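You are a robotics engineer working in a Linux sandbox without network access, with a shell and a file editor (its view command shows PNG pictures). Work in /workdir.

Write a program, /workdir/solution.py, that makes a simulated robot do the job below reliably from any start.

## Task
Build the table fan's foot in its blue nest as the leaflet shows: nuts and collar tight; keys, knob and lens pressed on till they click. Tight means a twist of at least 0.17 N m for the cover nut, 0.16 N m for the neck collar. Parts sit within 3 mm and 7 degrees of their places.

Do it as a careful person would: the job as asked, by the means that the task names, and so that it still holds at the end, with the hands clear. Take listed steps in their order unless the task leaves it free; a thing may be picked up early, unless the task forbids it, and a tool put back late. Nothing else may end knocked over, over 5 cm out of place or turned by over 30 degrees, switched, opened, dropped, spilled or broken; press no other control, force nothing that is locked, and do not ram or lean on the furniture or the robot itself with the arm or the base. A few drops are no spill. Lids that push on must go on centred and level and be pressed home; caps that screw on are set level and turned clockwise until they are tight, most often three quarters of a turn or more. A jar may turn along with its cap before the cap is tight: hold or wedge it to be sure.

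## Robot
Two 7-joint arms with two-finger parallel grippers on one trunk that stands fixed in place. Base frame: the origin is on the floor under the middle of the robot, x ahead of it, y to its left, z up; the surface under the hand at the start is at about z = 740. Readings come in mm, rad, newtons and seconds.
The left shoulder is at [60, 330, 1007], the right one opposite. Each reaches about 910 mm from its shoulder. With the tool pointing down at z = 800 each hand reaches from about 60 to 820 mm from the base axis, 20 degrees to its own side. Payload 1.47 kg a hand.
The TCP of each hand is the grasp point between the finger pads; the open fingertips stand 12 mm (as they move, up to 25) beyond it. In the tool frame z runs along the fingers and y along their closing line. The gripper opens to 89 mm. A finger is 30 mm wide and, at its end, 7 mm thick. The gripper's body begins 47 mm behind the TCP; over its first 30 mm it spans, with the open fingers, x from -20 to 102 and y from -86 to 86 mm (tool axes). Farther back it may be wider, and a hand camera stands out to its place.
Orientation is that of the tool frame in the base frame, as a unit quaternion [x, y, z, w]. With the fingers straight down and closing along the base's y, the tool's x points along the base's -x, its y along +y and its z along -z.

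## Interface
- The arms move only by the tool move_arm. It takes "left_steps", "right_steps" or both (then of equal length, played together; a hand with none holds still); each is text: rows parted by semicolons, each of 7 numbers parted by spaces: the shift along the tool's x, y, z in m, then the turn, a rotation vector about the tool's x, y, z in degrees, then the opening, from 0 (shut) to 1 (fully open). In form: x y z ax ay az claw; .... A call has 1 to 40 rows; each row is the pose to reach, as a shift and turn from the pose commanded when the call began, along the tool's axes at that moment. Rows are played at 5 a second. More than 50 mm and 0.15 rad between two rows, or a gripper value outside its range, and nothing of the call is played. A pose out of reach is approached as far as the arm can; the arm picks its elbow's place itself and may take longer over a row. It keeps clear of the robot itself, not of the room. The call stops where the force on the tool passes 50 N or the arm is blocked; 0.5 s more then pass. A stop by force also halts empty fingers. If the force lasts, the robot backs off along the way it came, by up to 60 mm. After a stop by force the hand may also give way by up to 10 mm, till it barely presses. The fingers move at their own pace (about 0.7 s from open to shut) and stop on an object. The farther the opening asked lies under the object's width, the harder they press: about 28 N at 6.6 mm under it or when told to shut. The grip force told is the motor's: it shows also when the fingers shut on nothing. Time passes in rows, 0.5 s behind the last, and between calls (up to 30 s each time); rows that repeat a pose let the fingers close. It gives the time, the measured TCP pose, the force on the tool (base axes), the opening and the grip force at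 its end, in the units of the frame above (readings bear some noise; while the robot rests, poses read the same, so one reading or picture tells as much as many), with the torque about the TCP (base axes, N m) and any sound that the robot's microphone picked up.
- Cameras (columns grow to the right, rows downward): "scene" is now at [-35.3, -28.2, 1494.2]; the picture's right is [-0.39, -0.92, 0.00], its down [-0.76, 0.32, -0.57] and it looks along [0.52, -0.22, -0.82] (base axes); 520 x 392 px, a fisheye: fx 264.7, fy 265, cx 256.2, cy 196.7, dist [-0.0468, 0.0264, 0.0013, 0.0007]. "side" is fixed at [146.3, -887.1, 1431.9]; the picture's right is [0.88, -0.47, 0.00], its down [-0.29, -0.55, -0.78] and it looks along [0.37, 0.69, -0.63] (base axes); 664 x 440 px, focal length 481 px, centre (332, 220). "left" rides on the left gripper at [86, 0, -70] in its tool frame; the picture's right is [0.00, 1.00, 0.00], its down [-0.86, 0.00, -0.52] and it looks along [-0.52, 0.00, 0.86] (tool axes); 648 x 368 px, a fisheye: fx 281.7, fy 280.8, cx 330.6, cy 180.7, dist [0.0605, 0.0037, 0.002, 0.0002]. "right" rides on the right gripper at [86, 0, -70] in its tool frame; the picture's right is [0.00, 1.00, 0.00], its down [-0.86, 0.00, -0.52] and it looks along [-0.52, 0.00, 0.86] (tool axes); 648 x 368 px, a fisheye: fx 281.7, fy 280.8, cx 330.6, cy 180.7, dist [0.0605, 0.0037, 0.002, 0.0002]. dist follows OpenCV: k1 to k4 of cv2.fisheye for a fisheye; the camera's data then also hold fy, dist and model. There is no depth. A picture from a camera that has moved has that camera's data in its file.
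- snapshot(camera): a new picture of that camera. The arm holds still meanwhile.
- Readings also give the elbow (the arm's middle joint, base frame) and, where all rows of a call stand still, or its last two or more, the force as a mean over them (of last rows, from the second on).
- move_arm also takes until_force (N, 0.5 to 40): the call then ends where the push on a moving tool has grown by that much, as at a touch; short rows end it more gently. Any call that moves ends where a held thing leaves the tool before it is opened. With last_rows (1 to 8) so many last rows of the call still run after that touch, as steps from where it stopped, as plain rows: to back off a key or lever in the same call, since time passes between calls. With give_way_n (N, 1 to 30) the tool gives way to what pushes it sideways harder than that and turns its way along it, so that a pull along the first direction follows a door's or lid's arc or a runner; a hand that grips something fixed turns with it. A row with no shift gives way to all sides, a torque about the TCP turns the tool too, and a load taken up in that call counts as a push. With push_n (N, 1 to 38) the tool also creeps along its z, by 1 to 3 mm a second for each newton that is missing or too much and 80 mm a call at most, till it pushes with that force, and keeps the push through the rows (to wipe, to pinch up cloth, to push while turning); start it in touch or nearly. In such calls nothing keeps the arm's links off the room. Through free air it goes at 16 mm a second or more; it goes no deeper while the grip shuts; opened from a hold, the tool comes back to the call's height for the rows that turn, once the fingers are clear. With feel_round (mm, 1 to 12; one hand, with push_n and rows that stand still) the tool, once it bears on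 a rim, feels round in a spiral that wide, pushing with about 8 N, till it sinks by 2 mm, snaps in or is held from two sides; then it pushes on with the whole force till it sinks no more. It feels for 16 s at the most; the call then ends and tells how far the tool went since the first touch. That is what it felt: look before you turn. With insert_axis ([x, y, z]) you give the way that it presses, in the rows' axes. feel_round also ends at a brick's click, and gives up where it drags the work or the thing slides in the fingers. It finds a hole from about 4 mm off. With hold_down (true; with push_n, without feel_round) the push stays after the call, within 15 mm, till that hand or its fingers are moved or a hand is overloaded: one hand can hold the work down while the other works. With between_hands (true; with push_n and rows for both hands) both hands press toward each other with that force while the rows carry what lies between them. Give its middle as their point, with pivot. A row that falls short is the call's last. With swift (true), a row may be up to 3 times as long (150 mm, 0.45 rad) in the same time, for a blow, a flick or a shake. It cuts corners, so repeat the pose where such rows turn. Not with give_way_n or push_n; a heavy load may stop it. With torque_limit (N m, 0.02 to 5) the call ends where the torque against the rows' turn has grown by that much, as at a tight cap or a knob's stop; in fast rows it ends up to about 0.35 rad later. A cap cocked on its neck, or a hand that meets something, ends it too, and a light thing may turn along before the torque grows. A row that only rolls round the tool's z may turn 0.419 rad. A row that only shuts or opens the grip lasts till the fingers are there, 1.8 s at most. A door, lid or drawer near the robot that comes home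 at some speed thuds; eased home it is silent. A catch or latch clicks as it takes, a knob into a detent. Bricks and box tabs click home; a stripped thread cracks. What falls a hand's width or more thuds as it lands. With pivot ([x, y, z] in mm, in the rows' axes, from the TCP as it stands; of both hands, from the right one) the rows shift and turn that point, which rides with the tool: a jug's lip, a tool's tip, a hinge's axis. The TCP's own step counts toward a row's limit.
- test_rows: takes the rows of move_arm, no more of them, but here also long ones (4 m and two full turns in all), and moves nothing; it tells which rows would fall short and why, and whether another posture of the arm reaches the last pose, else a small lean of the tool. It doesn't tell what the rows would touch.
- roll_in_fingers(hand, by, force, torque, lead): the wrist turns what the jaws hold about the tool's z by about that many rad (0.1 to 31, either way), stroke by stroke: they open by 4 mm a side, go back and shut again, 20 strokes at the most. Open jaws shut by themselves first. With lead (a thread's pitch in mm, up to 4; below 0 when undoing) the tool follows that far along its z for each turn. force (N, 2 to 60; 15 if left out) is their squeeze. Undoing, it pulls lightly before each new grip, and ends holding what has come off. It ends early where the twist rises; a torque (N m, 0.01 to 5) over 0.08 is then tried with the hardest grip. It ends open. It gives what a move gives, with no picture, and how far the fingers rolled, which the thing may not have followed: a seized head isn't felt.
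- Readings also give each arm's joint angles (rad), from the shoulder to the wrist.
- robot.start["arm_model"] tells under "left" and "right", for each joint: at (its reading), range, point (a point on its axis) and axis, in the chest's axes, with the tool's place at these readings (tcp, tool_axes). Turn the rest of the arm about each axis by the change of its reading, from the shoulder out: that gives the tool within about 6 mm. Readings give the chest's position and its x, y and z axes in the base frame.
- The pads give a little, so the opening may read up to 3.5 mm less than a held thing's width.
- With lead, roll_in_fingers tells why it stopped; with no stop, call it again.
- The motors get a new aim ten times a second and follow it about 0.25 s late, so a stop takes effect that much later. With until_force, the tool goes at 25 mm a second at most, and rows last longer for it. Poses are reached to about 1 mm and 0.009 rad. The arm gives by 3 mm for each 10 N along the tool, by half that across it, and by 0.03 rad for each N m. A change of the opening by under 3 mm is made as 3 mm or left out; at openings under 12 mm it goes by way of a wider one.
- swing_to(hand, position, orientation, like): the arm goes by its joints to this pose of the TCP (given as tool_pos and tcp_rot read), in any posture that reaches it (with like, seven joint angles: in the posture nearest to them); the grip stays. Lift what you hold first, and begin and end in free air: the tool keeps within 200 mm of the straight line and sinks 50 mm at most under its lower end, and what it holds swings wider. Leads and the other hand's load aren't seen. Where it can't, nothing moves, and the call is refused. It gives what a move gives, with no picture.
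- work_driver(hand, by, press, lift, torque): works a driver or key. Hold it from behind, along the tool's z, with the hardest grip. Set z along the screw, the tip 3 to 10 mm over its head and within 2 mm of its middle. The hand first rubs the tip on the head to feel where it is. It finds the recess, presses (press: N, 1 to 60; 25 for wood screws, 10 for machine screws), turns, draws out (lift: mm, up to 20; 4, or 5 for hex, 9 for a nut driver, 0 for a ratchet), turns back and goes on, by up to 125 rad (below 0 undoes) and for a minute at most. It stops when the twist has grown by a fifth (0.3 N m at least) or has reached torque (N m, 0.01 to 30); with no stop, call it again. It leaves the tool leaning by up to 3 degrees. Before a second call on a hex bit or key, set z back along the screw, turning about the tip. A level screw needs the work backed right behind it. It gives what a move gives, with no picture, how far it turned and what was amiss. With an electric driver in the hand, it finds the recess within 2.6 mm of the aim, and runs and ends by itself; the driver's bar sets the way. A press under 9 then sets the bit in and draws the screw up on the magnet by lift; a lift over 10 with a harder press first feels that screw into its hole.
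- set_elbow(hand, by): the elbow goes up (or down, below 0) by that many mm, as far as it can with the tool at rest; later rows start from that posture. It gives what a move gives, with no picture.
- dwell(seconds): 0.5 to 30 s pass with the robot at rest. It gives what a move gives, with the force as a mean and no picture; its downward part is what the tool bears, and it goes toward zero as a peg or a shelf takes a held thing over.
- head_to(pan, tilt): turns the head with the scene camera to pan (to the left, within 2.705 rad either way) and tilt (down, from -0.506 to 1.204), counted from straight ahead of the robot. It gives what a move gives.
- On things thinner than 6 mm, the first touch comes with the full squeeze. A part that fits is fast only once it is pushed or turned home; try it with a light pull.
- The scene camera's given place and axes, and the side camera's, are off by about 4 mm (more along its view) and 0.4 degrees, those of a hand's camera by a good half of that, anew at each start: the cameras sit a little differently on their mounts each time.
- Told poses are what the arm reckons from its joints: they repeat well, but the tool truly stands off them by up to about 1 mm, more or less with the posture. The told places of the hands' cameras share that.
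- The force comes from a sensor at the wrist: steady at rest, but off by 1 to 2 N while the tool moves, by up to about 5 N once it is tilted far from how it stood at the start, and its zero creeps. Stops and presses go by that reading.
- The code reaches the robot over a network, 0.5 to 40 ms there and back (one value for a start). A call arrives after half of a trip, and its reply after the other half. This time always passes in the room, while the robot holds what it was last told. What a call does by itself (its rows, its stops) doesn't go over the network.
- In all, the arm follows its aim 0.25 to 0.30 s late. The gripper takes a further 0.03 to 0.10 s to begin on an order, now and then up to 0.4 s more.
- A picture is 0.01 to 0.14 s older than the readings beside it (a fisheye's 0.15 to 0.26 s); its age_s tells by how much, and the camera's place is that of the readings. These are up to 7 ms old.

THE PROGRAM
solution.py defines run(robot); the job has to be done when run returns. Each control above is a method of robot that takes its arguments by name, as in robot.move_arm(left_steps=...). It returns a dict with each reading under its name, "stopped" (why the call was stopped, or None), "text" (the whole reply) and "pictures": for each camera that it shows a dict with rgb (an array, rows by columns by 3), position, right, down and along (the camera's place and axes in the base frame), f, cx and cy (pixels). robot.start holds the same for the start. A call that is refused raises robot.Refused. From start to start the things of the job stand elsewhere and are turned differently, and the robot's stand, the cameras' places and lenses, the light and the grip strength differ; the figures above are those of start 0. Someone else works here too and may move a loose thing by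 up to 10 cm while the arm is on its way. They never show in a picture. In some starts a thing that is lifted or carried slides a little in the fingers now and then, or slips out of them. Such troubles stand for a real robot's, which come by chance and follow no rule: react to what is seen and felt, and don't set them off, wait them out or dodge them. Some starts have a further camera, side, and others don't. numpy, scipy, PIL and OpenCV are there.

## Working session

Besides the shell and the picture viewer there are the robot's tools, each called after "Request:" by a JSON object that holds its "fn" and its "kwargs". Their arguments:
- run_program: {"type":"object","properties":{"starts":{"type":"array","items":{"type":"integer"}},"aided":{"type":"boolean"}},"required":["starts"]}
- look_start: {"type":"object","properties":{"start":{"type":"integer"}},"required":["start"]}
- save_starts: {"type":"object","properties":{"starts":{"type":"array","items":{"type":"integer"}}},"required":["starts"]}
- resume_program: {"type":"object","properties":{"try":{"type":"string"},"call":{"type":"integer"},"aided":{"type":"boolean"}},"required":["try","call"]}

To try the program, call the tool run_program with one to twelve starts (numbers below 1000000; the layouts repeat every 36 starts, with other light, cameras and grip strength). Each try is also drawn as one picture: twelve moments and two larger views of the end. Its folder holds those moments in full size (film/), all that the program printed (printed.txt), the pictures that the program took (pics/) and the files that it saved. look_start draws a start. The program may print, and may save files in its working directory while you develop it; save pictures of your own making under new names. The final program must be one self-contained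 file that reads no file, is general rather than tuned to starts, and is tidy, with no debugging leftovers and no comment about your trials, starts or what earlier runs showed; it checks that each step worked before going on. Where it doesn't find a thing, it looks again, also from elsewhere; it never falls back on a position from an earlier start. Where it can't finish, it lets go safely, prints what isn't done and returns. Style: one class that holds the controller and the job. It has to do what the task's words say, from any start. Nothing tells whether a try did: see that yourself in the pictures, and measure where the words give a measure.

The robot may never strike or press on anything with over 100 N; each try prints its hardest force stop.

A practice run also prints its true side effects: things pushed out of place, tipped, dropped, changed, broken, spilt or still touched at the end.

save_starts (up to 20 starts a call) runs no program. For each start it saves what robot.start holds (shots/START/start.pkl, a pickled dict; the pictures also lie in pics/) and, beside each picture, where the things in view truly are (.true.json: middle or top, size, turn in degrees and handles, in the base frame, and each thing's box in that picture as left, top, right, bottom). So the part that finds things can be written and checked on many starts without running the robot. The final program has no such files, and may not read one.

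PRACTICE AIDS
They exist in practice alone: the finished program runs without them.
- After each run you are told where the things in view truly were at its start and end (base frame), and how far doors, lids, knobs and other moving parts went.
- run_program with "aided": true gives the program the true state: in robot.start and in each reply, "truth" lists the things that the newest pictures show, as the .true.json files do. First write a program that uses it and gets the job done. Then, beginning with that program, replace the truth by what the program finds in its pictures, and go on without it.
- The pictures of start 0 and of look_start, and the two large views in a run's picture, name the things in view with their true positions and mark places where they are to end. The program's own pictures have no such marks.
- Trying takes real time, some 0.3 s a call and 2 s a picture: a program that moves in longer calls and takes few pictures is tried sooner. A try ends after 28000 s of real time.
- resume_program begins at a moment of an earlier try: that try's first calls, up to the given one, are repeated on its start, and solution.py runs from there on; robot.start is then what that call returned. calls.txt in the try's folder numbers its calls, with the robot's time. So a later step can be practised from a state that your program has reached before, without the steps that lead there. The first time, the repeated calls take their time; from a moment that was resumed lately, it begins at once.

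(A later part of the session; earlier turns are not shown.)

View /workdir/tmp/a.png

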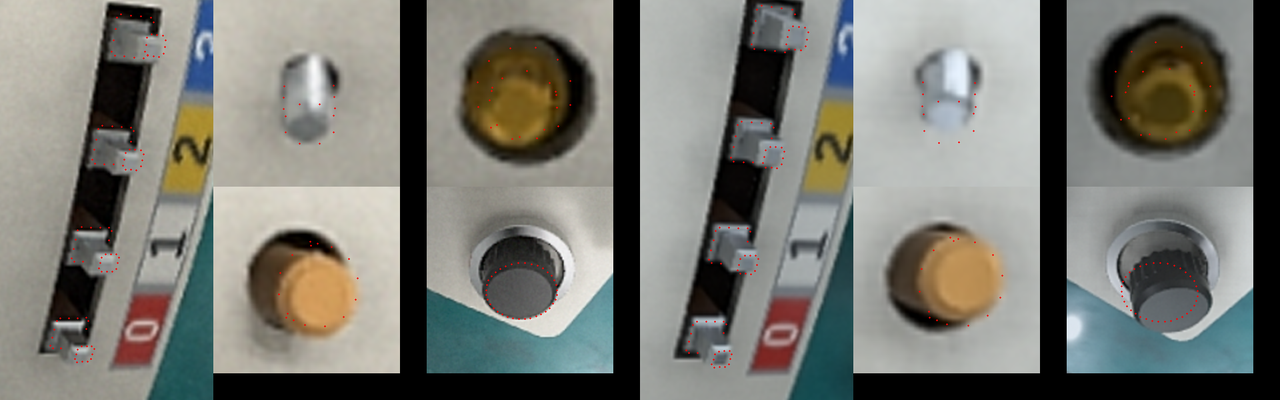

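```bash
cd /workdir && ls && wc -l src/*.py && cat mk.sh && cat src/a_geometry.py src/b_models.py
```

```text
base.py
fitlib.py
geo.py
lib.py
m1.py
m2.py
m3.py
m4.py
m5.py
m6.py
mk.sh
nn.sh
pics
runs
shots
solution.py
src
start0
t1.py
t2.py
t3.py
t4.py
t5.py
t6.py
t7.py
t8.py
t9.py
tmp
tools.py
v1.py
v2.py
v3.py
  178 src/a_geometry.py
  182 src/b_models.py
  141 src/c_vision.py
  250 src/d_finding.py
  419 src/e_job.py
   56 src/z_debug.py
 1226 total
#!/bin/bash
# mk.sh [final] [extra file]: builds lib.py and solution.py from src/
cd /workdir; cat src/[a-e]_*.py > lib.py
if [ "$1" = final ]; then cp lib.py solution.py; else cat lib.py src/z_debug.py $1 > solution.py; fi
python3 -c "import ast;ast.parse(open('solution.py').read())"
"""Builds the table fan's foot in its nest, in the order of the leaflet.

Lengths are in mm and angles in degrees; poses are 4 x 4 matrices. Things are modelled as sets of
upright prisms, found by their colours and measured by fitting their edges to the pictures of the
hand cameras, which are first calibrated on the nest.
"""
from functools import lru_cache
from types import SimpleNamespace as Record

import cv2
import numpy as np
from scipy.spatial.transform import Rotation


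# ---------------------------------------------------------------------------------------- frames

def twist(move):
    """The pose of a shift (three numbers) and a rotation vector (three more)."""
    pose = np.eye(4)
    pose[:3, 3] = move[:3]
    pose[:3, :3] = cv2.Rodrigues(np.radians(np.array(move[3:6], float)))[0]
    return pose


def untwist(pose):
    return np.r_[pose[:3, 3], Rotation.from_matrix(pose[:3, :3]).as_rotvec(degrees=True)]


def frame(x=0.0, y=0.0, z=0.0, yaw=0.0):
    return twist([x, y, z, 0, 0, yaw])


def tool_frame(position, heading, lean=0.0):
    """Fingers down, the camera's side toward heading, the fingertips leant toward that side."""
    return frame(*position, heading) @ np.diag([1.0, -1, -1, 1]) @ twist([0, 0, 0, 0, lean, 0])


def at_height(pose, z):
    return frame(z=z - pose[2, 3]) @ pose


def carry(pose, points):
    return np.asarray(points, float) @ pose[:3, :3].T + pose[:3, 3]


def yaw_of(pose):
    return np.degrees(np.arctan2(pose[1, 0], pose[0, 0]))


def wrap(angle, period=360):
    return (angle + period / 2) % period - period / 2


def apart(a, b):
    """The level distance between two poses."""
    return np.hypot(*(a[:2, 3] - b[:2, 3]))


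inverse = np.linalg.inv


# ---------------------------------------------------------------------------------------- shapes

LIGHTER, DARKER = (0.6, 0.6, 0.6), (-0.6, -0.6, -0.6)
REDDER, LESS_RED, BLUER, GREYER = (1, 0, 0), (-1, 0, 0), (0, -0.7, 1.2), (1.3, -0.3, -0.3)


def box(length, width, foot, top, at=(0, 0), corner=0, hole=False, edges='tfs', step=(0, 0, 0)):
    """An upright prism, or a hole of that form.

    edges names those that show in pictures: the top's, the foot's and the sides'. step is the way
    in which the colour changes inward over them, where that is known.
    """
    return Record(half=np.array([length, width]) / 2, foot=foot, top=top, at=np.array(at, float),
                  corner=corner, hole=hole, edges=edges, step=step)


def disc(diameter, foot, top, **more):
    return box(diameter, diameter, foot, top, corner=diameter / 2, **more)


def bore(diameter, foot, top, step=DARKER, **more):
    return disc(diameter, foot, top, hole=True, edges='t', step=step, **more)


def side_distance(prism, points):
    """How far points lie outside the prism's outline; below zero within it."""
    d = np.abs(points[..., :2] - prism.at) - prism.half + prism.corner
    return (np.hypot(np.maximum(d[..., 0], 0), np.maximum(d[..., 1], 0))
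            + np.minimum(np.maximum(d[..., 0], d[..., 1]), 0) - prism.corner)


def within(shape, points, skin=0.15):
    inside = np.zeros(points.shape[:-1], bool)
    z = points[..., 2]
    for prism in shape:
        grown = skin if prism.hole else -skin
        hit = (z > prism.foot - skin) & (z < prism.top + grown)
        hit[hit] = side_distance(prism, points[hit]) < grown
        inside = inside & ~hit if prism.hole else inside | hit
    return inside


def outline(prism, gap):
    """Points round the prism and the outward normals there."""
    points, normals = [], []
    core = prism.half - prism.corner
    for k, sign in enumerate(([1, 1], [-1, 1], [-1, -1], [1, -1])):
        if prism.corner > 1.5:
            count = int(np.ceil(prism.corner * np.pi / 2 / gap))
            angle = (k + (np.arange(count) + 0.5) / count) * np.pi / 2
            normals.append(np.c_[np.cos(angle), np.sin(angle)])
            points.append(core * sign + prism.corner * normals[-1])
        reach = core[k % 2] - 0.75
        if reach > 0:
            normal = np.array([[0, 1], [-1, 0], [0, -1], [1, 0]][k])
            along = np.linspace(-reach, reach, int(2 * reach / gap) + 2)
            points.append(normal * prism.half + along[:, None] * np.abs(normal[::-1]))
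            normals.append(np.tile(normal, (len(along), 1)))
    return np.vstack(points) + prism.at, np.vstack(normals)


def edges_of(shape, eye, gap):
    """Rows of a point on an edge, the edge's direction there and the colour step over it."""
    rows = []

    def add(xy, z, direction, step):
        count = max(np.size(z), len(np.atleast_2d(xy)))
        rows.append(np.hstack([np.broadcast_to(xy, (count, 2)), np.broadcast_to(z, count)[:, None],
                               np.broadcast_to(direction, (count, 3)), np.tile(step, (count, 1))]))

    for prism in shape:
        xy, normal = outline(prism, gap)
        tangent = np.c_[-normal[:, 1], normal[:, 0], np.zeros(len(xy))]
        if 't' in prism.edges:
            add(xy, prism.top, tangent, prism.step)
        if 'f' in prism.edges:
            add(xy, prism.foot, -tangent, prism.step)
        if 's' in prism.edges:
            view = eye[:2] - prism.at
            if (prism.half == prism.corner).all():
                spread = np.arccos(min(1, prism.corner / np.hypot(*view)))
                angle = np.arctan2(view[1], view[0]) + np.array([spread, -spread])
                corners = prism.corner * np.c_[np.cos(angle), np.sin(angle)]
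            else:
                corners = (prism.half - 0.3 * prism.corner) * [[1, 1], [-1, 1], [-1, -1], [1, -1]]
            for corner in corners:
                up = np.sign(corner[1] * view[0] - corner[0] * view[1])
                add(corner + prism.at, np.arange(prism.foot + 1.5, prism.top - 1, gap), (0, 0, up),
                    prism.step)
    return np.vstack(rows)


def in_sight(points, eye, things):
    """Which points none of the things, pairs of a shape and its pose, hides from the eye."""
    way = eye - points
    way /= np.linalg.norm(way, axis=1)[:, None]
    depths = np.r_[np.geomspace(0.8, 12, 9), np.arange(16, 190, 4.5)]
    probes = points[:, None] + way[:, None] * depths[:, None]
    free = np.ones(len(points), bool)
    for shape, pose in things:
        free[free] = ~within(shape, carry(inverse(pose), probes[free])).any(1)
    return free



def clearance(points, things, enough=10.0):
    """The least distance from the points to the things, up to enough; below zero within one."""
    least = enough
    for shape, pose in things:
        low = points[points[:, 2] < pose[2, 3] + max(prism.top for prism in shape) + enough]
        local = carry(inverse(pose), low)
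        for prism in shape:
            if len(local) and not prism.hole:
                aside, above = side_distance(prism, local), local[:, 2] - prism.top
                least = min(least, (np.hypot(np.maximum(aside, 0), np.maximum(above, 0))
                                    + np.minimum(np.maximum(aside, above), 0)).min())
    return least

# ------------------------------------------------------------------------------------- the robot

HANDS = ('left', 'right')
SHOULDER = {'left': np.array([60.0, 330, 1007]), 'right': np.array([60.0, -330, 1007])}
CAMERA = np.array([86.0, 0, -70])   # in the tool frame
FULL_OPENING = 89.0
MOST_SWING = 155                    # of the camera's side from straight outward: the wrist's range


def azimuth(hand, position):
    return np.degrees(np.arctan2(position[1] - SHOULDER[hand][1], position[0] - SHOULDER[hand][0]))


def swing_of(hand, tool):
    return wrap(yaw_of(tool) - azimuth(hand, tool[:3, 3]))


def spare_reach(hand, tool):
    """How much farther the arm could stretch in this pose."""
    wrist = tool[:3, 3] - 246.7 * tool[:3, 2] - SHOULDER[hand]
    along = wrist @ tool[:3, 2]
    return 649 - np.hypot(along, np.linalg.norm(wrist - along * tool[:3, 2]) - 76)


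def reaches(hand, tool):
    return spare_reach(hand, tool) > 7 and abs(swing_of(hand, tool)) < MOST_SWING


def tip_depth(opening):
    """How far the fingertips stand beyond the TCP: their links swing on an arc."""
    return np.sqrt(55 ** 2 - (opening / 2 - 9) ** 2) - 29.8


def finger_shape(opening, margin=0.0):
    """The two fingers with their links, in the tool frame."""
    tip = tip_depth(opening)
    return [box(width + 2 * margin, thickness + 2 * margin, tip - upper, tip - lower + margin,
                at=(0, side * (opening + thickness) / 2), edges='')
            for side in (1, -1)
            for width, thickness, lower, upper in ((30, 7, 0, 17), (32, 13, 16, 41),
                                                   (38, 22, 40, 53), (38, 36, 52, 76))]


@lru_cache(maxsize=None)
def hand_points(opening):
    """Points on the hand's underside in the tool frame: fingers, body and camera."""
    body = [box(122, 172, -77, -47, at=(41, 0)), box(170, 120, -160, -75, at=(35, 0))]
    points = []
    for prism, gap in [(p, 3) for p in finger_shape(opening)] + [(p, 15) for p in body]:
        x, y = (np.linspace(m - h, m + h, int(2 * h / gap) + 2) for m, h in zip(prism.at, prism.half))
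        points += [[a, b, prism.top] for a in x for b in y]
        points += [[a, b, z] for a in x[[0, -1]] for b in y
                   for z in np.linspace(prism.foot, prism.top, 4)[:-1]]
    return np.array(points)


# ------------------------------------------------------------------------------------ the things
# The nest's frame lies on the bench under its middle: x to the right and y to the rear, as the
# leaflet draws it. A part's frame lies under the middle of its foot.

PLATE, DECK = 16.0, 54.0            # the tops of the base plate and of the fitted cover
STUDS = ((-68, 36), (68, 36))
LAMP_AT, TIMER_AT, SWITCH_AT, NECK_AT = (8, -4), (62, -36), (-34, -42), (0, 38)
CAPACITOR_AT, TERMINAL_AT = (0, 38), (-52, -6)
LAMP_SEAT_TOP = 28.0
STEMS = (-33, -11, 11, 33)


def fence(length, width, at):
    return [box(length + 6.7, width + 6.7, PLATE, 24, at=at, edges='t', step=LIGHTER),
            box(length + 2.5, width + 2.5, PLATE, 24, at=at, hole=True, edges='t', step=DARKER)]


NEST = [box(246, 165, 0, 9, edges=''),
        box(224.8, 165, 0, 15, edges='t', step=(0, 0, 1.2)),
        box(199.8, 139.6, 0, 15.2, corner=10, edges='t', step=(0.8, 0, -1))]
BASE = (NEST + fence(38, 20, CAPACITOR_AT) + fence(36, 14, TERMINAL_AT) + fence(92, 24, SWITCH_AT)
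        + fence(40, 40, TIMER_AT)
        + [disc(19.2, PLATE, LAMP_SEAT_TOP, at=LAMP_AT, edges='t', step=LIGHTER),
           bore(13, PLATE, LAMP_SEAT_TOP, at=LAMP_AT)]
        + [disc(6, PLATE, 63.5, at=at, edges='') for at in STUDS]
        + [disc(6.4, 9, 10, at=(x, y), edges='t', step=REDDER)
           for x in (-121, 121) for y in (-77, 77)])

BENCH_SOCKET = [box(32, 44, 0, 3), disc(21, 3, 14)]
BENCH_SOCKET_AT = (-370, 50)
OFF_BENCH = [box(2000, 400, 0, 2, at=(0, -398)), *[box(400, 2000, 0, 2, at=(x, 0)) for x in (-780, 780)]]
LEAFLET = [box(200, 424, 0, z + 20, at=(100 + z * np.tan(np.radians(30)), 0), edges='')
           for z in range(0, 260, 20)]


def tint(brightness, redness, blueness):
    """The ranges of a colour's tones, as tones_of gives them."""
    return np.array([np.log(brightness), redness, blueness]).T


BLACK = tint((25, 170), (-0.2, 0.25), (-0.2, 0.12))
WHITE = tint((160, 400), (-0.15, 0.12), (-0.2, 0.12))
CHROME = tint((85, 400), (-0.3, 0.1), (-0.15, 0.12))
BRASS = tint((90, 400), (-0.05, 0.4), (-1.6, -0.12))
PAPER = tint((70, 400), (-0.2, 0.2), (-0.3, 0.15))
KEY_TINTS = {'red': tint((110, 300), (0.55, 1.6), (-0.4, 0.15)), 'white': WHITE,
             'yellow': tint((140, 400), (0, 0.3), (-1.6, -0.4)),
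             'blue': tint((110, 300), (-0.9, -0.1), (0.25, 0.9))}


def grip(width, tips, heading=0, at=(0, 0), aside=0, fits=True):
    """A way to hold a part: the width there, the fingertips' height over its foot, the hand's
    heading and place in its frame, and how far the fingers stand aside. Some grips only serve to
    fetch the part, not to fit it."""
    return Record(width=width, tips=tips, heading=heading, at=at, aside=aside, fits=fits)


def kind(name, shape, face, colour, period, grips):
    """A kind of part. It is found by the colour of its level face at that height; period is the
    turn after which it looks the same, zero for a round part."""
    return Record(name=name, shape=shape, face=face, colour=colour, period=period, grips=grips,
                  radius=np.linalg.norm(outline(shape[0], 2)[0], axis=1).max(),
                  height=max(prism.top for prism in shape))


WEIGHT = kind('weight', [disc(46, 0, 20, edges='t', step=GREYER), bore(7, 0, 20)],
              20, BLACK, 0, [grip(46, 10)])
CAPACITOR = kind('capacitor', [box(38, 20, 0, 26, edges='t', step=GREYER)]
                 + [box(3, 5, 26, 32, at=(x, 0), edges='') for x in (-12, 12)],
                 26, BLACK, 180, [grip(20, 11), grip(38, 11, 90)])
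TERMINAL = kind('terminal block', [box(36, 14, 0, 18)],
                18, tint((70, 220), (-0.8, -0.05), (-0.7, -0.17)), 180,
                [grip(14, 10), grip(36, 10, 90)])
LAMP = kind('lamp', [disc(12, 0, 31, step=REDDER), disc(8, 31, 45, edges='ts', step=REDDER)],
            45, tint((130, 400), (0.05, 0.45), (-0.8, -0.2)), 0, [grip(12, 15)])
SWITCH = kind('switch', [box(92, 24, 0, 23.5, edges='t', step=GREYER)]
              + [box(side, side, foot, top, at=(x, 0), edges='')
                 for x in STEMS for side, foot, top in ((8, 23.5, 39), (4, 39, 47.5))],
              23.5, tint((45, 170), (0.08, 0.7), (-0.6, -0.07)), 180,
              [grip(24, 11), grip(74, 26, 90, fits=False)])
TIMER = kind('timer', [box(40, 40, 0, 26, step=REDDER), disc(6, 44.5, 52, edges='s'),
                       disc(9, 26, 44.5, edges='s', step=(0, -0.5, -1))],
             26, tint((130, 300), (-0.1, 0.2), (-0.4, -0.12)), 90, [grip(40, 11)])
COVER = kind('cover', [box(200, 140, 0, 38, corner=10, edges='t', step=REDDER),
                       disc(34, 38, 60, at=NECK_AT, edges='t'), bore(26, 38, 60, at=NECK_AT),
                       disc(32, 38, 43, at=TIMER_AT, edges=''), bore(12, 0, 43, at=TIMER_AT),
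                       bore(9.8, 0, 38, at=LAMP_AT), *[bore(6.5, 0, 38, at=at) for at in STUDS],
                       box(77.5, 11.8, 0, 38, at=SWITCH_AT, hole=True, edges='t', step=DARKER)],
             38, WHITE, 360, [grip(34, 41, heading, NECK_AT, fits=heading % 180 == 0)
                              for heading in range(0, 360, 30)])
NUT = kind('nut', [disc(23, 0, 12, edges='t', step=REDDER), bore(5.5, 0, 12, step=LESS_RED)],
           12, BRASS, 0, [grip(23, 3)])
KEYS = [kind(f'{name} key', [box(18.7, 23.7, 0, 13.5, corner=1, edges='t',
                                 step=BLUER if name == 'blue' else REDDER)], 13.5, colour, 180,
             [grip(24, 5), grip(24, 5, aside=4.5), grip(24, 5, aside=-4.5), grip(19, 3, 90, fits=False)])
        for name, colour in KEY_TINTS.items()]
RING = kind('trim ring', [disc(43, 0, 8, edges='t', step=REDDER), bore(33, 0, 8, step=LESS_RED)],
            8, CHROME, 0, [grip(43, 2)])
LENS = kind('lens', [disc(15, 0, 11, step=REDDER)],
            11, tint((120, 400), (0.33, 0.9), (-1.8, -0.45)), 0, [grip(15, 3)])
KNOB = kind('knob', [disc(28, 0, 14, edges=''), disc(26.5, 14, 15.5, edges='t', step=GREYER)],
            15.5, BLACK, 0, [grip(28, 5)])
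TUBE = kind('tube', [disc(25, 0, 70, edges='t', step=REDDER), bore(19, 0, 70, step=LESS_RED)],
            70, CHROME, 0, [grip(25, 40)])
COLLAR = kind('collar', [disc(44, 0, 16, edges='t', step=GREYER), bore(26, 0, 16, step=LESS_RED)],
              16, BLACK, 0, [grip(45, 4)])


def step(part, at, z, entry, on=None, clicks=False, torque=0.0):
    """Where a part goes in the nest. Its foot may first touch at the entry height; on is the part
    that carries it."""
    return Record(kind=part, seat=frame(*at, z), entry=entry, on=on, clicks=clicks, torque=torque)


STEPS = [*[step(WEIGHT, at, PLATE, 63.5) for at in STUDS],
         step(CAPACITOR, CAPACITOR_AT, PLATE, 24), step(TERMINAL, TERMINAL_AT, PLATE, 24),
         step(LAMP, LAMP_AT, PLATE, LAMP_SEAT_TOP),
         step(SWITCH, SWITCH_AT, PLATE, 24), step(TIMER, TIMER_AT, PLATE, 24),
         step(COVER, (0, 0), PLATE, 45),
         *[step(NUT, at, DECK, 63.5, torque=0.17) for at in STUDS],
         *[step(key, np.add(SWITCH_AT, (x, 0)), 55, 63.5, SWITCH, clicks=True)
           for key, x in zip(KEYS, STEMS)],
         step(RING, TIMER_AT, DECK, 60, COVER), step(LENS, LAMP_AT, DECK, 62, COVER, clicks=True),
         step(KNOB, TIMER_AT, 60, 68, TIMER, clicks=True),
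         step(TUBE, NECK_AT, DECK, 76, COVER), step(COLLAR, NECK_AT, 63, 124, COVER, torque=0.16)]
```

```bash
cd /workdir && cat src/c_vision.py src/d_finding.py
```

```text
# -------------------------------------------------------------------------------------- pictures

def make_view(picture, tool=None, opening=FULL_OPENING):
    """A picture with its camera; for a hand's camera also the tool's pose and its fingers."""
    u, _, v = np.linalg.svd(np.array([picture['right'], picture['down'], picture['along']]).T)
    pose = np.eye(4)
    pose[:3, :3], pose[:3, 3] = u @ v, picture['position']
    colour = cv2.GaussianBlur(picture['rgb'].astype(np.float32), (0, 0), 0.7)
    return Record(colour=colour, tones=tones_of(colour), pose=pose, tool=tool, opening=opening,
                  focal=np.array([picture['f'], picture['fy']]),
                  centre=np.array([picture['cx'], picture['cy']]), dist=np.array(picture['dist']))


def tones_of(colour):
    """The logarithms of brightness, redness and blueness, with the teal bench as light meter."""
    red, green, blue = cv2.split(colour)
    bench = (green > 1.5 * red) & (np.abs(blue - green) < 0.2 * green) & (green > 30)
    gain = 110 / np.median(colour[bench], 0)[[1, 1, 2]] if bench.sum() > 2000 else 1
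    red, green, blue = cv2.split(np.log(colour * gain + 2))
    return np.dstack([np.maximum(np.maximum(red, green), blue), red - green, blue - green])


def likeness(tones, colour):
    """One where the tones lie in the colour's ranges, falling to zero just outside them."""
    beyond = np.maximum(colour[0] - tones, tones - colour[1]).max(-1)
    return np.clip(1 - beyond / 0.12, 0, 1).astype(np.float32)


def remounted(view, mount):
    return Record(**{**vars(view), 'pose': view.pose @ mount})


def project(view, points):
    q = (points - view.pose[:3, 3]) @ view.pose[:3, :3]
    radius = np.hypot(q[..., 0], q[..., 1]) + 1e-9
    angle = np.arctan2(radius, q[..., 2])
    bent = angle * np.polyval([*view.dist[::-1], 1], angle * angle)
    return q[..., :2] * (bent / radius)[..., None] * view.focal + view.centre


def in_picture(view, pixels):
    rows, columns = view.colour.shape[:2]
    last = rows - (3 if view.tool is None else 32)
    return ((pixels[..., 1] > 2) & (pixels[..., 1] < last)
            & (np.linalg.norm(pixels - view.centre, axis=-1) < 0.46 * columns))


def sample(image, pixels):
    pixels = pixels.astype(np.float32)
    return cv2.remap(image, pixels[..., 0], pixels[..., 1], cv2.INTER_LINEAR)


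def level_grid(middle, half, z, gap):
    """Points of a level plane; the columns run along x and the rows along y."""
    x, y = (m + np.arange(-int(h / gap), int(h / gap) + 1) * gap for m, h in zip(middle, half))
    return np.dstack([*np.meshgrid(x, y), np.full((len(y), len(x)), z)])


def find_edges(view, pixels, normals, steps, reach):
    """Along each normal, the offset and the strength of the best edge within reach."""
    along = np.arange(-reach - 1, reach + 1.01, 0.5)
    lines = pixels[:, None] + along[:, None] * normals[:, None]
    beside = (normals[:, ::-1] * [-1.2, 1.2])[:, None]
    profile = sum(sample(view.colour, lines + k * beside) for k in (-1, 0, 1)) / 3
    change = profile[:, 2:] - profile[:, :-2]
    slope = np.where(steps.any(1)[:, None], np.maximum((change * steps[:, None]).sum(2), 0),
                     np.linalg.norm(change, axis=2))
    before, here, after = slope[:, :-2], slope[:, 1:-1], slope[:, 2:]
    peaks = here * ((here > before) & (here >= after))
    best = np.arange(len(pixels)), (peaks * np.exp(-2 * (along[2:-2] / reach) ** 2)).argmax(1)
    bend = np.minimum(before[best] - 2 * here[best] + after[best], -1e-6)
    shift = np.clip(0.25 * (before[best] - after[best]) / bend, -0.25, 0.25)
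    return along[2:-2][best[1]] + shift, peaks[best]


def fit(views, shape, pose, slack, searches=(4, 2.5, 2), others=(), mount_slack=(0,) * 6, gap=1.5):
    """Moves a shape, and the camera on its mount, till the shape's edges lie on those in the views.

    slack and mount_slack tell how far each of the six freedoms is likely to be off, searches how
    many pixels wide each round looks, and others what may hide the shape. The result's match is
    the share of the edge points that found an edge at their place.
    """
    slack = np.array([*slack, *mount_slack], float)
    free = np.flatnonzero(slack)
    move = np.zeros(12)
    seen = []
    for view in views:
        eye = view.pose[:3, 3]
        rows = edges_of(shape, carry(inverse(pose), eye), gap)
        rows = rows[in_picture(view, project(view, carry(pose, rows[:, :3])))]
        things = [(shape, pose), (finger_shape(view.opening, 0.8), view.tool), *others]
        rows = rows[in_sight(carry(pose, rows[:, :3]), eye, things)]
        if len(rows):
            seen.append((view, rows))
    if not seen:
        return Record(pose=pose, move=move[:6], mount=np.eye(4), match=0.0, points=0)

    def pixels_at(move, nudge=0.0):
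        placed, mount = pose @ twist(move[:6]), twist(move[6:])
        return [project(remounted(view, mount), carry(placed, rows[:, :3] + nudge * rows[:, 3:6]))
                for view, rows in seen]

    for reach in (*searches, 2):
        pixels, normals, offsets, weights = pixels_at(move), [], [], []
        for (view, rows), here, ahead in zip(seen, pixels, pixels_at(move, 0.1)):
            way = ahead - here
            normals.append(way[:, ::-1] * [1, -1] / (np.linalg.norm(way, axis=1)[:, None] + 1e-9))
            offset, strength = find_edges(view, here, normals[-1], rows[:, 6:], reach)
            offsets.append(offset)
            weights.append(np.clip((strength - 1.5) / 8, 0, 1))
        pixels, normals = np.vstack(pixels), np.vstack(normals)
        offsets, weights = np.hstack(offsets), np.hstack(weights)
        slopes = np.array([((np.vstack(pixels_at(move + 0.01 * np.eye(12)[k])) - pixels)
                            * normals).sum(1) / 0.01 for k in free]).T
        step = np.zeros(len(free))
        for scale in (0.8, 0.5, 0.3, 0.2, 0.2):
            trust = weights / (1 + ((offsets - slopes @ step) / (scale * reach)) ** 2)
            step = np.linalg.solve(slopes.T @ (slopes * trust[:, None]) + np.diag(slack[free] ** -2),
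                                   slopes.T @ (trust * offsets) - move[free] / slack[free] ** 2)
        move[free] += step
    on_edge = np.sqrt(weights) * np.exp(-((offsets - slopes @ step) / 1.0) ** 2)
    return Record(pose=pose @ twist(move[:6]), move=move[:6], mount=twist(move[6:]),
                  match=on_edge.mean(), points=len(on_edge))


def find_nest(view, z):
    """The pose of the blue frame in a view that shows the whole of it, or None."""
    gap = 1.5
    grid = level_grid((600, 0), (400, 500), z + 12, gap)
    pixels = project(view, grid)
    red, green, blue = cv2.split(sample(view.colour, pixels))
    mask = (blue > 1.25 * green) & (blue > 1.4 * red) & (blue > 35) & in_picture(view, pixels)
    mask = cv2.morphologyEx(mask.astype(np.uint8), cv2.MORPH_CLOSE, np.ones((3, 3)))
    for contour in cv2.findContours(mask, cv2.RETR_EXTERNAL, cv2.CHAIN_APPROX_SIMPLE)[0]:
        middle, size, angle = cv2.minAreaRect(contour)
        if abs(max(size) * gap - 250) < 30 and abs(min(size) * gap - 172) < 25:
            yaw = angle if size[0] > size[1] else angle + 90
            return frame(*(grid[0, 0, :2] + gap * np.array(middle)), z, wrap(yaw + 90, 180) - 90)
    return None



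# --------------------------------------------------------------------------------- finding parts

LEAST_SCORE = 0.2


def unhidden(view):
    """A mask of the pixels that the fingers and the picture's border leave free."""
    pixels = np.dstack(np.meshgrid(*map(np.arange, view.colour.shape[1::-1])))
    mask = in_picture(view, pixels).astype(np.float32)
    for prism in finger_shape(view.opening, 2.5):
        xy = outline(prism, 8)[0]
        points = np.vstack([np.c_[xy, np.full(len(xy), z)] for z in (prism.foot, prism.top)])
        hull = cv2.convexHull(project(view, carry(view.tool, points)).astype(np.int32))
        cv2.fillConvexPoly(mask, hull, 0)
    return mask


def colour_map(views, colour, grid):
    """How well the grid's points have the colour, over the views that see them from nearby."""
    total, weights = np.zeros(grid.shape[:2]), np.full(grid.shape[:2], 0.05)
    for view in views:
        if not hasattr(view, 'mask'):
            view.mask = unhidden(view)
        eye = view.pose[:3, 3]
        near = np.ix_(np.abs(grid[:, 0, 1] - eye[1]) < 300, np.abs(grid[0, :, 0] - eye[0]) < 300)
        if grid[near].size:
            pixels = project(view, grid[near])
            distance = np.linalg.norm(grid[near][..., :2] - eye[:2], axis=2)
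            weight = sample(view.mask, pixels) * np.clip((300 - distance) / 130, 0, 1)
            total[near] += weight * likeness(sample(view.tones, pixels), colour)
            weights[near] += weight
    return (total / weights).astype(np.float32)


def template_peaks(image, grid, templates, count, spacing):
    """The best places for any of the templates, which are given by their yaws: scores and poses."""
    best, yaws = np.full(image.shape, -1.0, np.float32), np.zeros(image.shape)
    for yaw, template in templates.items():
        score = cv2.filter2D(image, -1, template.astype(np.float32), borderType=cv2.BORDER_CONSTANT)
        yaws[score > best] = yaw
        best = np.maximum(best, score)
    peaks = []
    for _ in range(count):
        at = np.unravel_index(best.argmax(), best.shape)
        if best[at] > 0.2:
            peaks.append((best[at], frame(*grid[at], yaws[at])))
        best[np.linalg.norm(grid - grid[at], axis=2) < spacing] = -1
    return peaks


def face_and_margin(part, z, gap, yaw=0.0):
    """A level grid round the part, with the masks of its face and of a margin round its body."""
    grid = level_grid((0, 0), (part.radius + 8,) * 2, z, gap)
    points = carry(frame(yaw=-yaw), grid)
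    body = within(part.shape, points + [0, 0, 0.5 if z == 0 else -0.5], 0)
    distance = gap * cv2.distanceTransform((~body).astype(np.uint8), cv2.DIST_L2, 3)
    return grid, body & ~within(part.shape, points + [0, 0, 2], 0), (distance > 2) & (distance < 7)


def colour_score(views, part, pose):
    """How much better the part's colour shows on its face than on the bench round it."""
    gap = 1 + part.radius / 30
    top, face, _ = face_and_margin(part, part.face, gap)
    foot, _, margin = face_and_margin(part, 0, gap)
    shares = []
    for points in (carry(pose, top[face]), carry(pose, foot[margin])):
        seen = []
        for view in views:
            pixels = project(view, points)[None]
            free = (sample(view.mask, pixels)[0] > 0.5) & in_sight(points, view.pose[:3, 3],
                                                                   [(part.shape, pose)])
            seen += list(likeness(sample(view.tones, pixels)[0, free], part.colour))
        shares.append(sum(seen) / max(len(seen), len(points) / 3))
    return shares[0] - shares[1]


def best_views(views, pose, count=4):
    """The views that see this place best."""
    def rank(view):
        hidden = sample(view.mask, project(view, pose[None, None, :3, 3]))[0, 0] < 0.5
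        return apart(view.pose, pose) + 1000 * hidden

    views = sorted(views, key=rank)[:count]
    return [view for view in views if rank(view) < max(290, rank(views[0]) + 1)]


def level_slack(part, shift, rise=0.0):
    return shift, shift, rise, 0, 0, 2 * shift * bool(part.period)


def candidates(views, part, middle, half, bench, fixed, count):
    """Places in an area where the part may stand, each measured and scored from zero to one."""
    gap = 1.0 if max(half) < 100 and part.radius < 60 else 1.5 if part.radius < 60 else 3.0
    grid = level_grid(middle, np.add(half, part.radius), bench + part.face, gap)
    image = colour_map(views, part.colour, grid)
    for shape, pose in fixed:
        image[within(shape, carry(inverse(pose), grid * [1, 1, 0] + [0, 0, bench + 1]))] = 0
    turns = int(np.radians(part.period) * part.radius / (2 * gap)) + 1
    templates = {}
    for yaw in np.arange(turns) * part.period / turns:
        _, face, margin = face_and_margin(part, part.face, gap, yaw)
        templates[yaw] = face / face.sum() - margin / margin.sum()
    found = []
    for _, peak in template_peaks(image, grid, templates, count, part.radius + 5):
        for turn in (0, 180) if part.period == 360 else (0,):
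            pose = at_height(peak, bench) @ frame(yaw=turn)
            near = best_views(views, pose)
            result = max((fit(near, part.shape, pose, level_slack(part, 4), searches)
                          for searches in ((5, 3, 2.5), (12, 9, 6, 4, 2.5))), key=lambda r: r.match)
            found.append(Record(kind=part, pose=result.pose, match=result.match,
                                score=result.match * colour_score(near, part, result.pose)))
    return sorted(found, key=lambda item: -item.score)


def overlap(a, b):
    """Whether two sightings claim the same room."""
    return any(side_distance(one.kind.shape[0], carry(inverse(one.pose), other.pose[:3, 3])) < 3
               for one, other in ((a, b), (b, a)))


def find_parts(views, kinds, nest, fixed):
    """Sightings of the parts on the bench, as many of each kind as the list names."""
    wanted = [part.name for part in kinds]
    sightings = []
    for part in {part.name: part for part in kinds}.values():
        sightings += candidates(views, part, nest[:2, 3] + [55, 0], (270, 560), nest[2, 3], fixed,
                                3 + 2 * wanted.count(part.name) if part.radius < 60 else 1)
    found = []
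    for item in sorted(sightings, key=lambda item: -item.score):
        if (item.score > LEAST_SCORE and item.kind.name in wanted
                and not any(overlap(item, other) for other in found)):
            found.append(item)
            wanted.remove(item.kind.name)
    return found, sightings


def find_leaflet(views, nest):
    """The pose of the leaflet's foot, or None."""
    gap = 3.0
    grid = level_grid(nest[:2, 3] + [270, 0], (130, 420), nest[2, 3], gap)
    templates = {}
    for yaw in np.arange(-15, 15.1, 0.75):
        x, y, _ = cv2.split(carry(frame(yaw=-yaw), level_grid((0, 0), (75, 230), 0, gap)))
        templates[yaw] = np.sign(x) * ((np.abs(x) < 15) & (np.abs(y) < 212)) * gap ** 2 / (15 * 424)
    peaks = template_peaks(colour_map(views, PAPER, grid), grid, templates, 1, 0)
    return peaks[0][1] if peaks else None


# -------------------------------------------------------------------------------------- planning

LEANS = (0, 14, 26, 38, 50)


def hold_of(part, way, lean=0):
    """The tool's pose in the part's frame. Leaning fingers hold it near their lower corners."""
    tool = tool_frame((0, 0, 0), way.heading, lean)
    along, height = way.aside, way.tips
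    if lean:
        inset = min(2 + 0.2 * part.face, 9)
        along = inset - 15
        height = (way.tips if way.tips > 12 else 2) + inset * np.sin(np.radians(lean))
    tool[:3, 3] = [*way.at, height] - carry(tool, [along, 0, tip_depth(way.width)])
    return tool


def best_stance(hand, poses, hold, openings, room, least):
    """Of these poses of a part, the one that suits the hold best, with the hand's opening.

    The arm must reach it and lift the part to the room's ceiling, and the hand must keep the least
    clearance from the room's things. None if no pose will do.
    """
    best = None
    for pose in poses:
        tool = pose @ hold
        if reaches(hand, tool) and reaches(hand, at_height(pose, room.ceiling) @ hold):
            for rank, opening in enumerate(openings):
                free = clearance(carry(tool, hand_points(opening)), room.things, 8.0)
                merit = free - 2 * rank - (swing_of(hand, tool) / 100) ** 2
                if free > least and (best is None or merit > best.merit):
                    best = Record(pose=pose, tool=tool, opening=opening, merit=merit)
                if free > 6:
                    break
    return best


def alike(part, pose):
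    """The poses in which the part looks as in this one."""
    return [pose @ frame(yaw=turn) for turn in range(0, 360, part.period or 10)]


def stance_on_bench(hand, part, poses, way, lean, room):
    openings = [min(way.width + spare, FULL_OPENING) for spare in (16, 11, 7)]
    return best_stance(hand, poses, hold_of(part, way, lean), openings, room, 2.0)


def stances_in_nest(part, seat, room):
    """The hands and grips that can fit the part, each with its best stance."""
    stances = [(hand, way, best_stance(hand, alike(part, seat), hold_of(part, way),
                                       [way.width + 5], room, 0.8))
               for hand in HANDS for way in part.grips if way.fits]
    return [entry for entry in stances if entry[2]]


def direct_plans(part, pose, places, room):
    """The ways to take the part from this pose straight to its place."""
    picks = [stance_on_bench(hand, part, alike(part, pose), way, 0, room) for hand, way, _ in places]
    return [Record(hand=hand, way=way, lean=0, pick=pick, place=place, fits=True,
                   merit=pick.merit + min(place.merit, 3) - 0.1 * part.grips.index(way))
            for (hand, way, place), pick in zip(places, picks) if pick]


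def free_spots(part, pose, room):
    """Poses of the part on clear bench, the nearest to this one first."""
    spots = level_grid(room.nest[:2, 3] + [20, 0], (180, 480), pose[2, 3], 20).reshape(-1, 3)
    rim = outline(part.shape[0], 4)[0]
    rim = np.c_[np.vstack([rim, rim / 2]), np.ones(2 * len(rim))]
    inner, margin = part.shape[0].half.min(), 10.0 if part is COVER else 22.0
    for spot in spots[np.linalg.norm(spots - pose[:3, 3], axis=1).argsort()]:
        if clearance(spot[None] + [0, 0, 1], room.things, 200.0) > inner + margin:
            for turn in sorted(range(-180, 180, 15), key=abs):
                turned = frame(*spot, yaw_of(pose) + turn)
                if clearance(carry(turned, rim), room.things, margin) >= margin:
                    yield turned


def stance_to_set_down(hand, part, pose, way, lean, places, room):
    """A stance that leaves the part near the pose, well within reach of a hand that can fit it."""
    for spot in free_spots(part, pose, room):
        handy = [entry for entry in places if spare_reach(
            entry[0], at_height(spot, room.ceiling) @ hold_of(part, entry[1])) > 22]
        stance = handy and stance_on_bench(hand, part, [spot], way, lean, room)
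        if stance and direct_plans(part, spot, handy, room):
            return stance
    return None


def fetch_plans(part, pose, places, room):
    """A way, if there is one, to bring the part to where it can be fitted from."""
    picks = [(hand, way, lean, stance_on_bench(hand, part, alike(part, pose), way, lean, room))
             for hand in HANDS for way in part.grips if not way.aside for lean in LEANS]
    plans = [Record(hand=hand, way=way, lean=lean, pick=pick, fits=False,
                    merit=pick.merit - lean / 8 - 2 * (not way.fits))
             for hand, way, lean, pick in picks if pick]
    for plan in sorted(plans, key=lambda plan: -plan.merit):
        plan.place = stance_to_set_down(plan.hand, part, plan.pick.pose, plan.way, plan.lean, places, room)
        if plan.place:
            return [plan]
    return []
```

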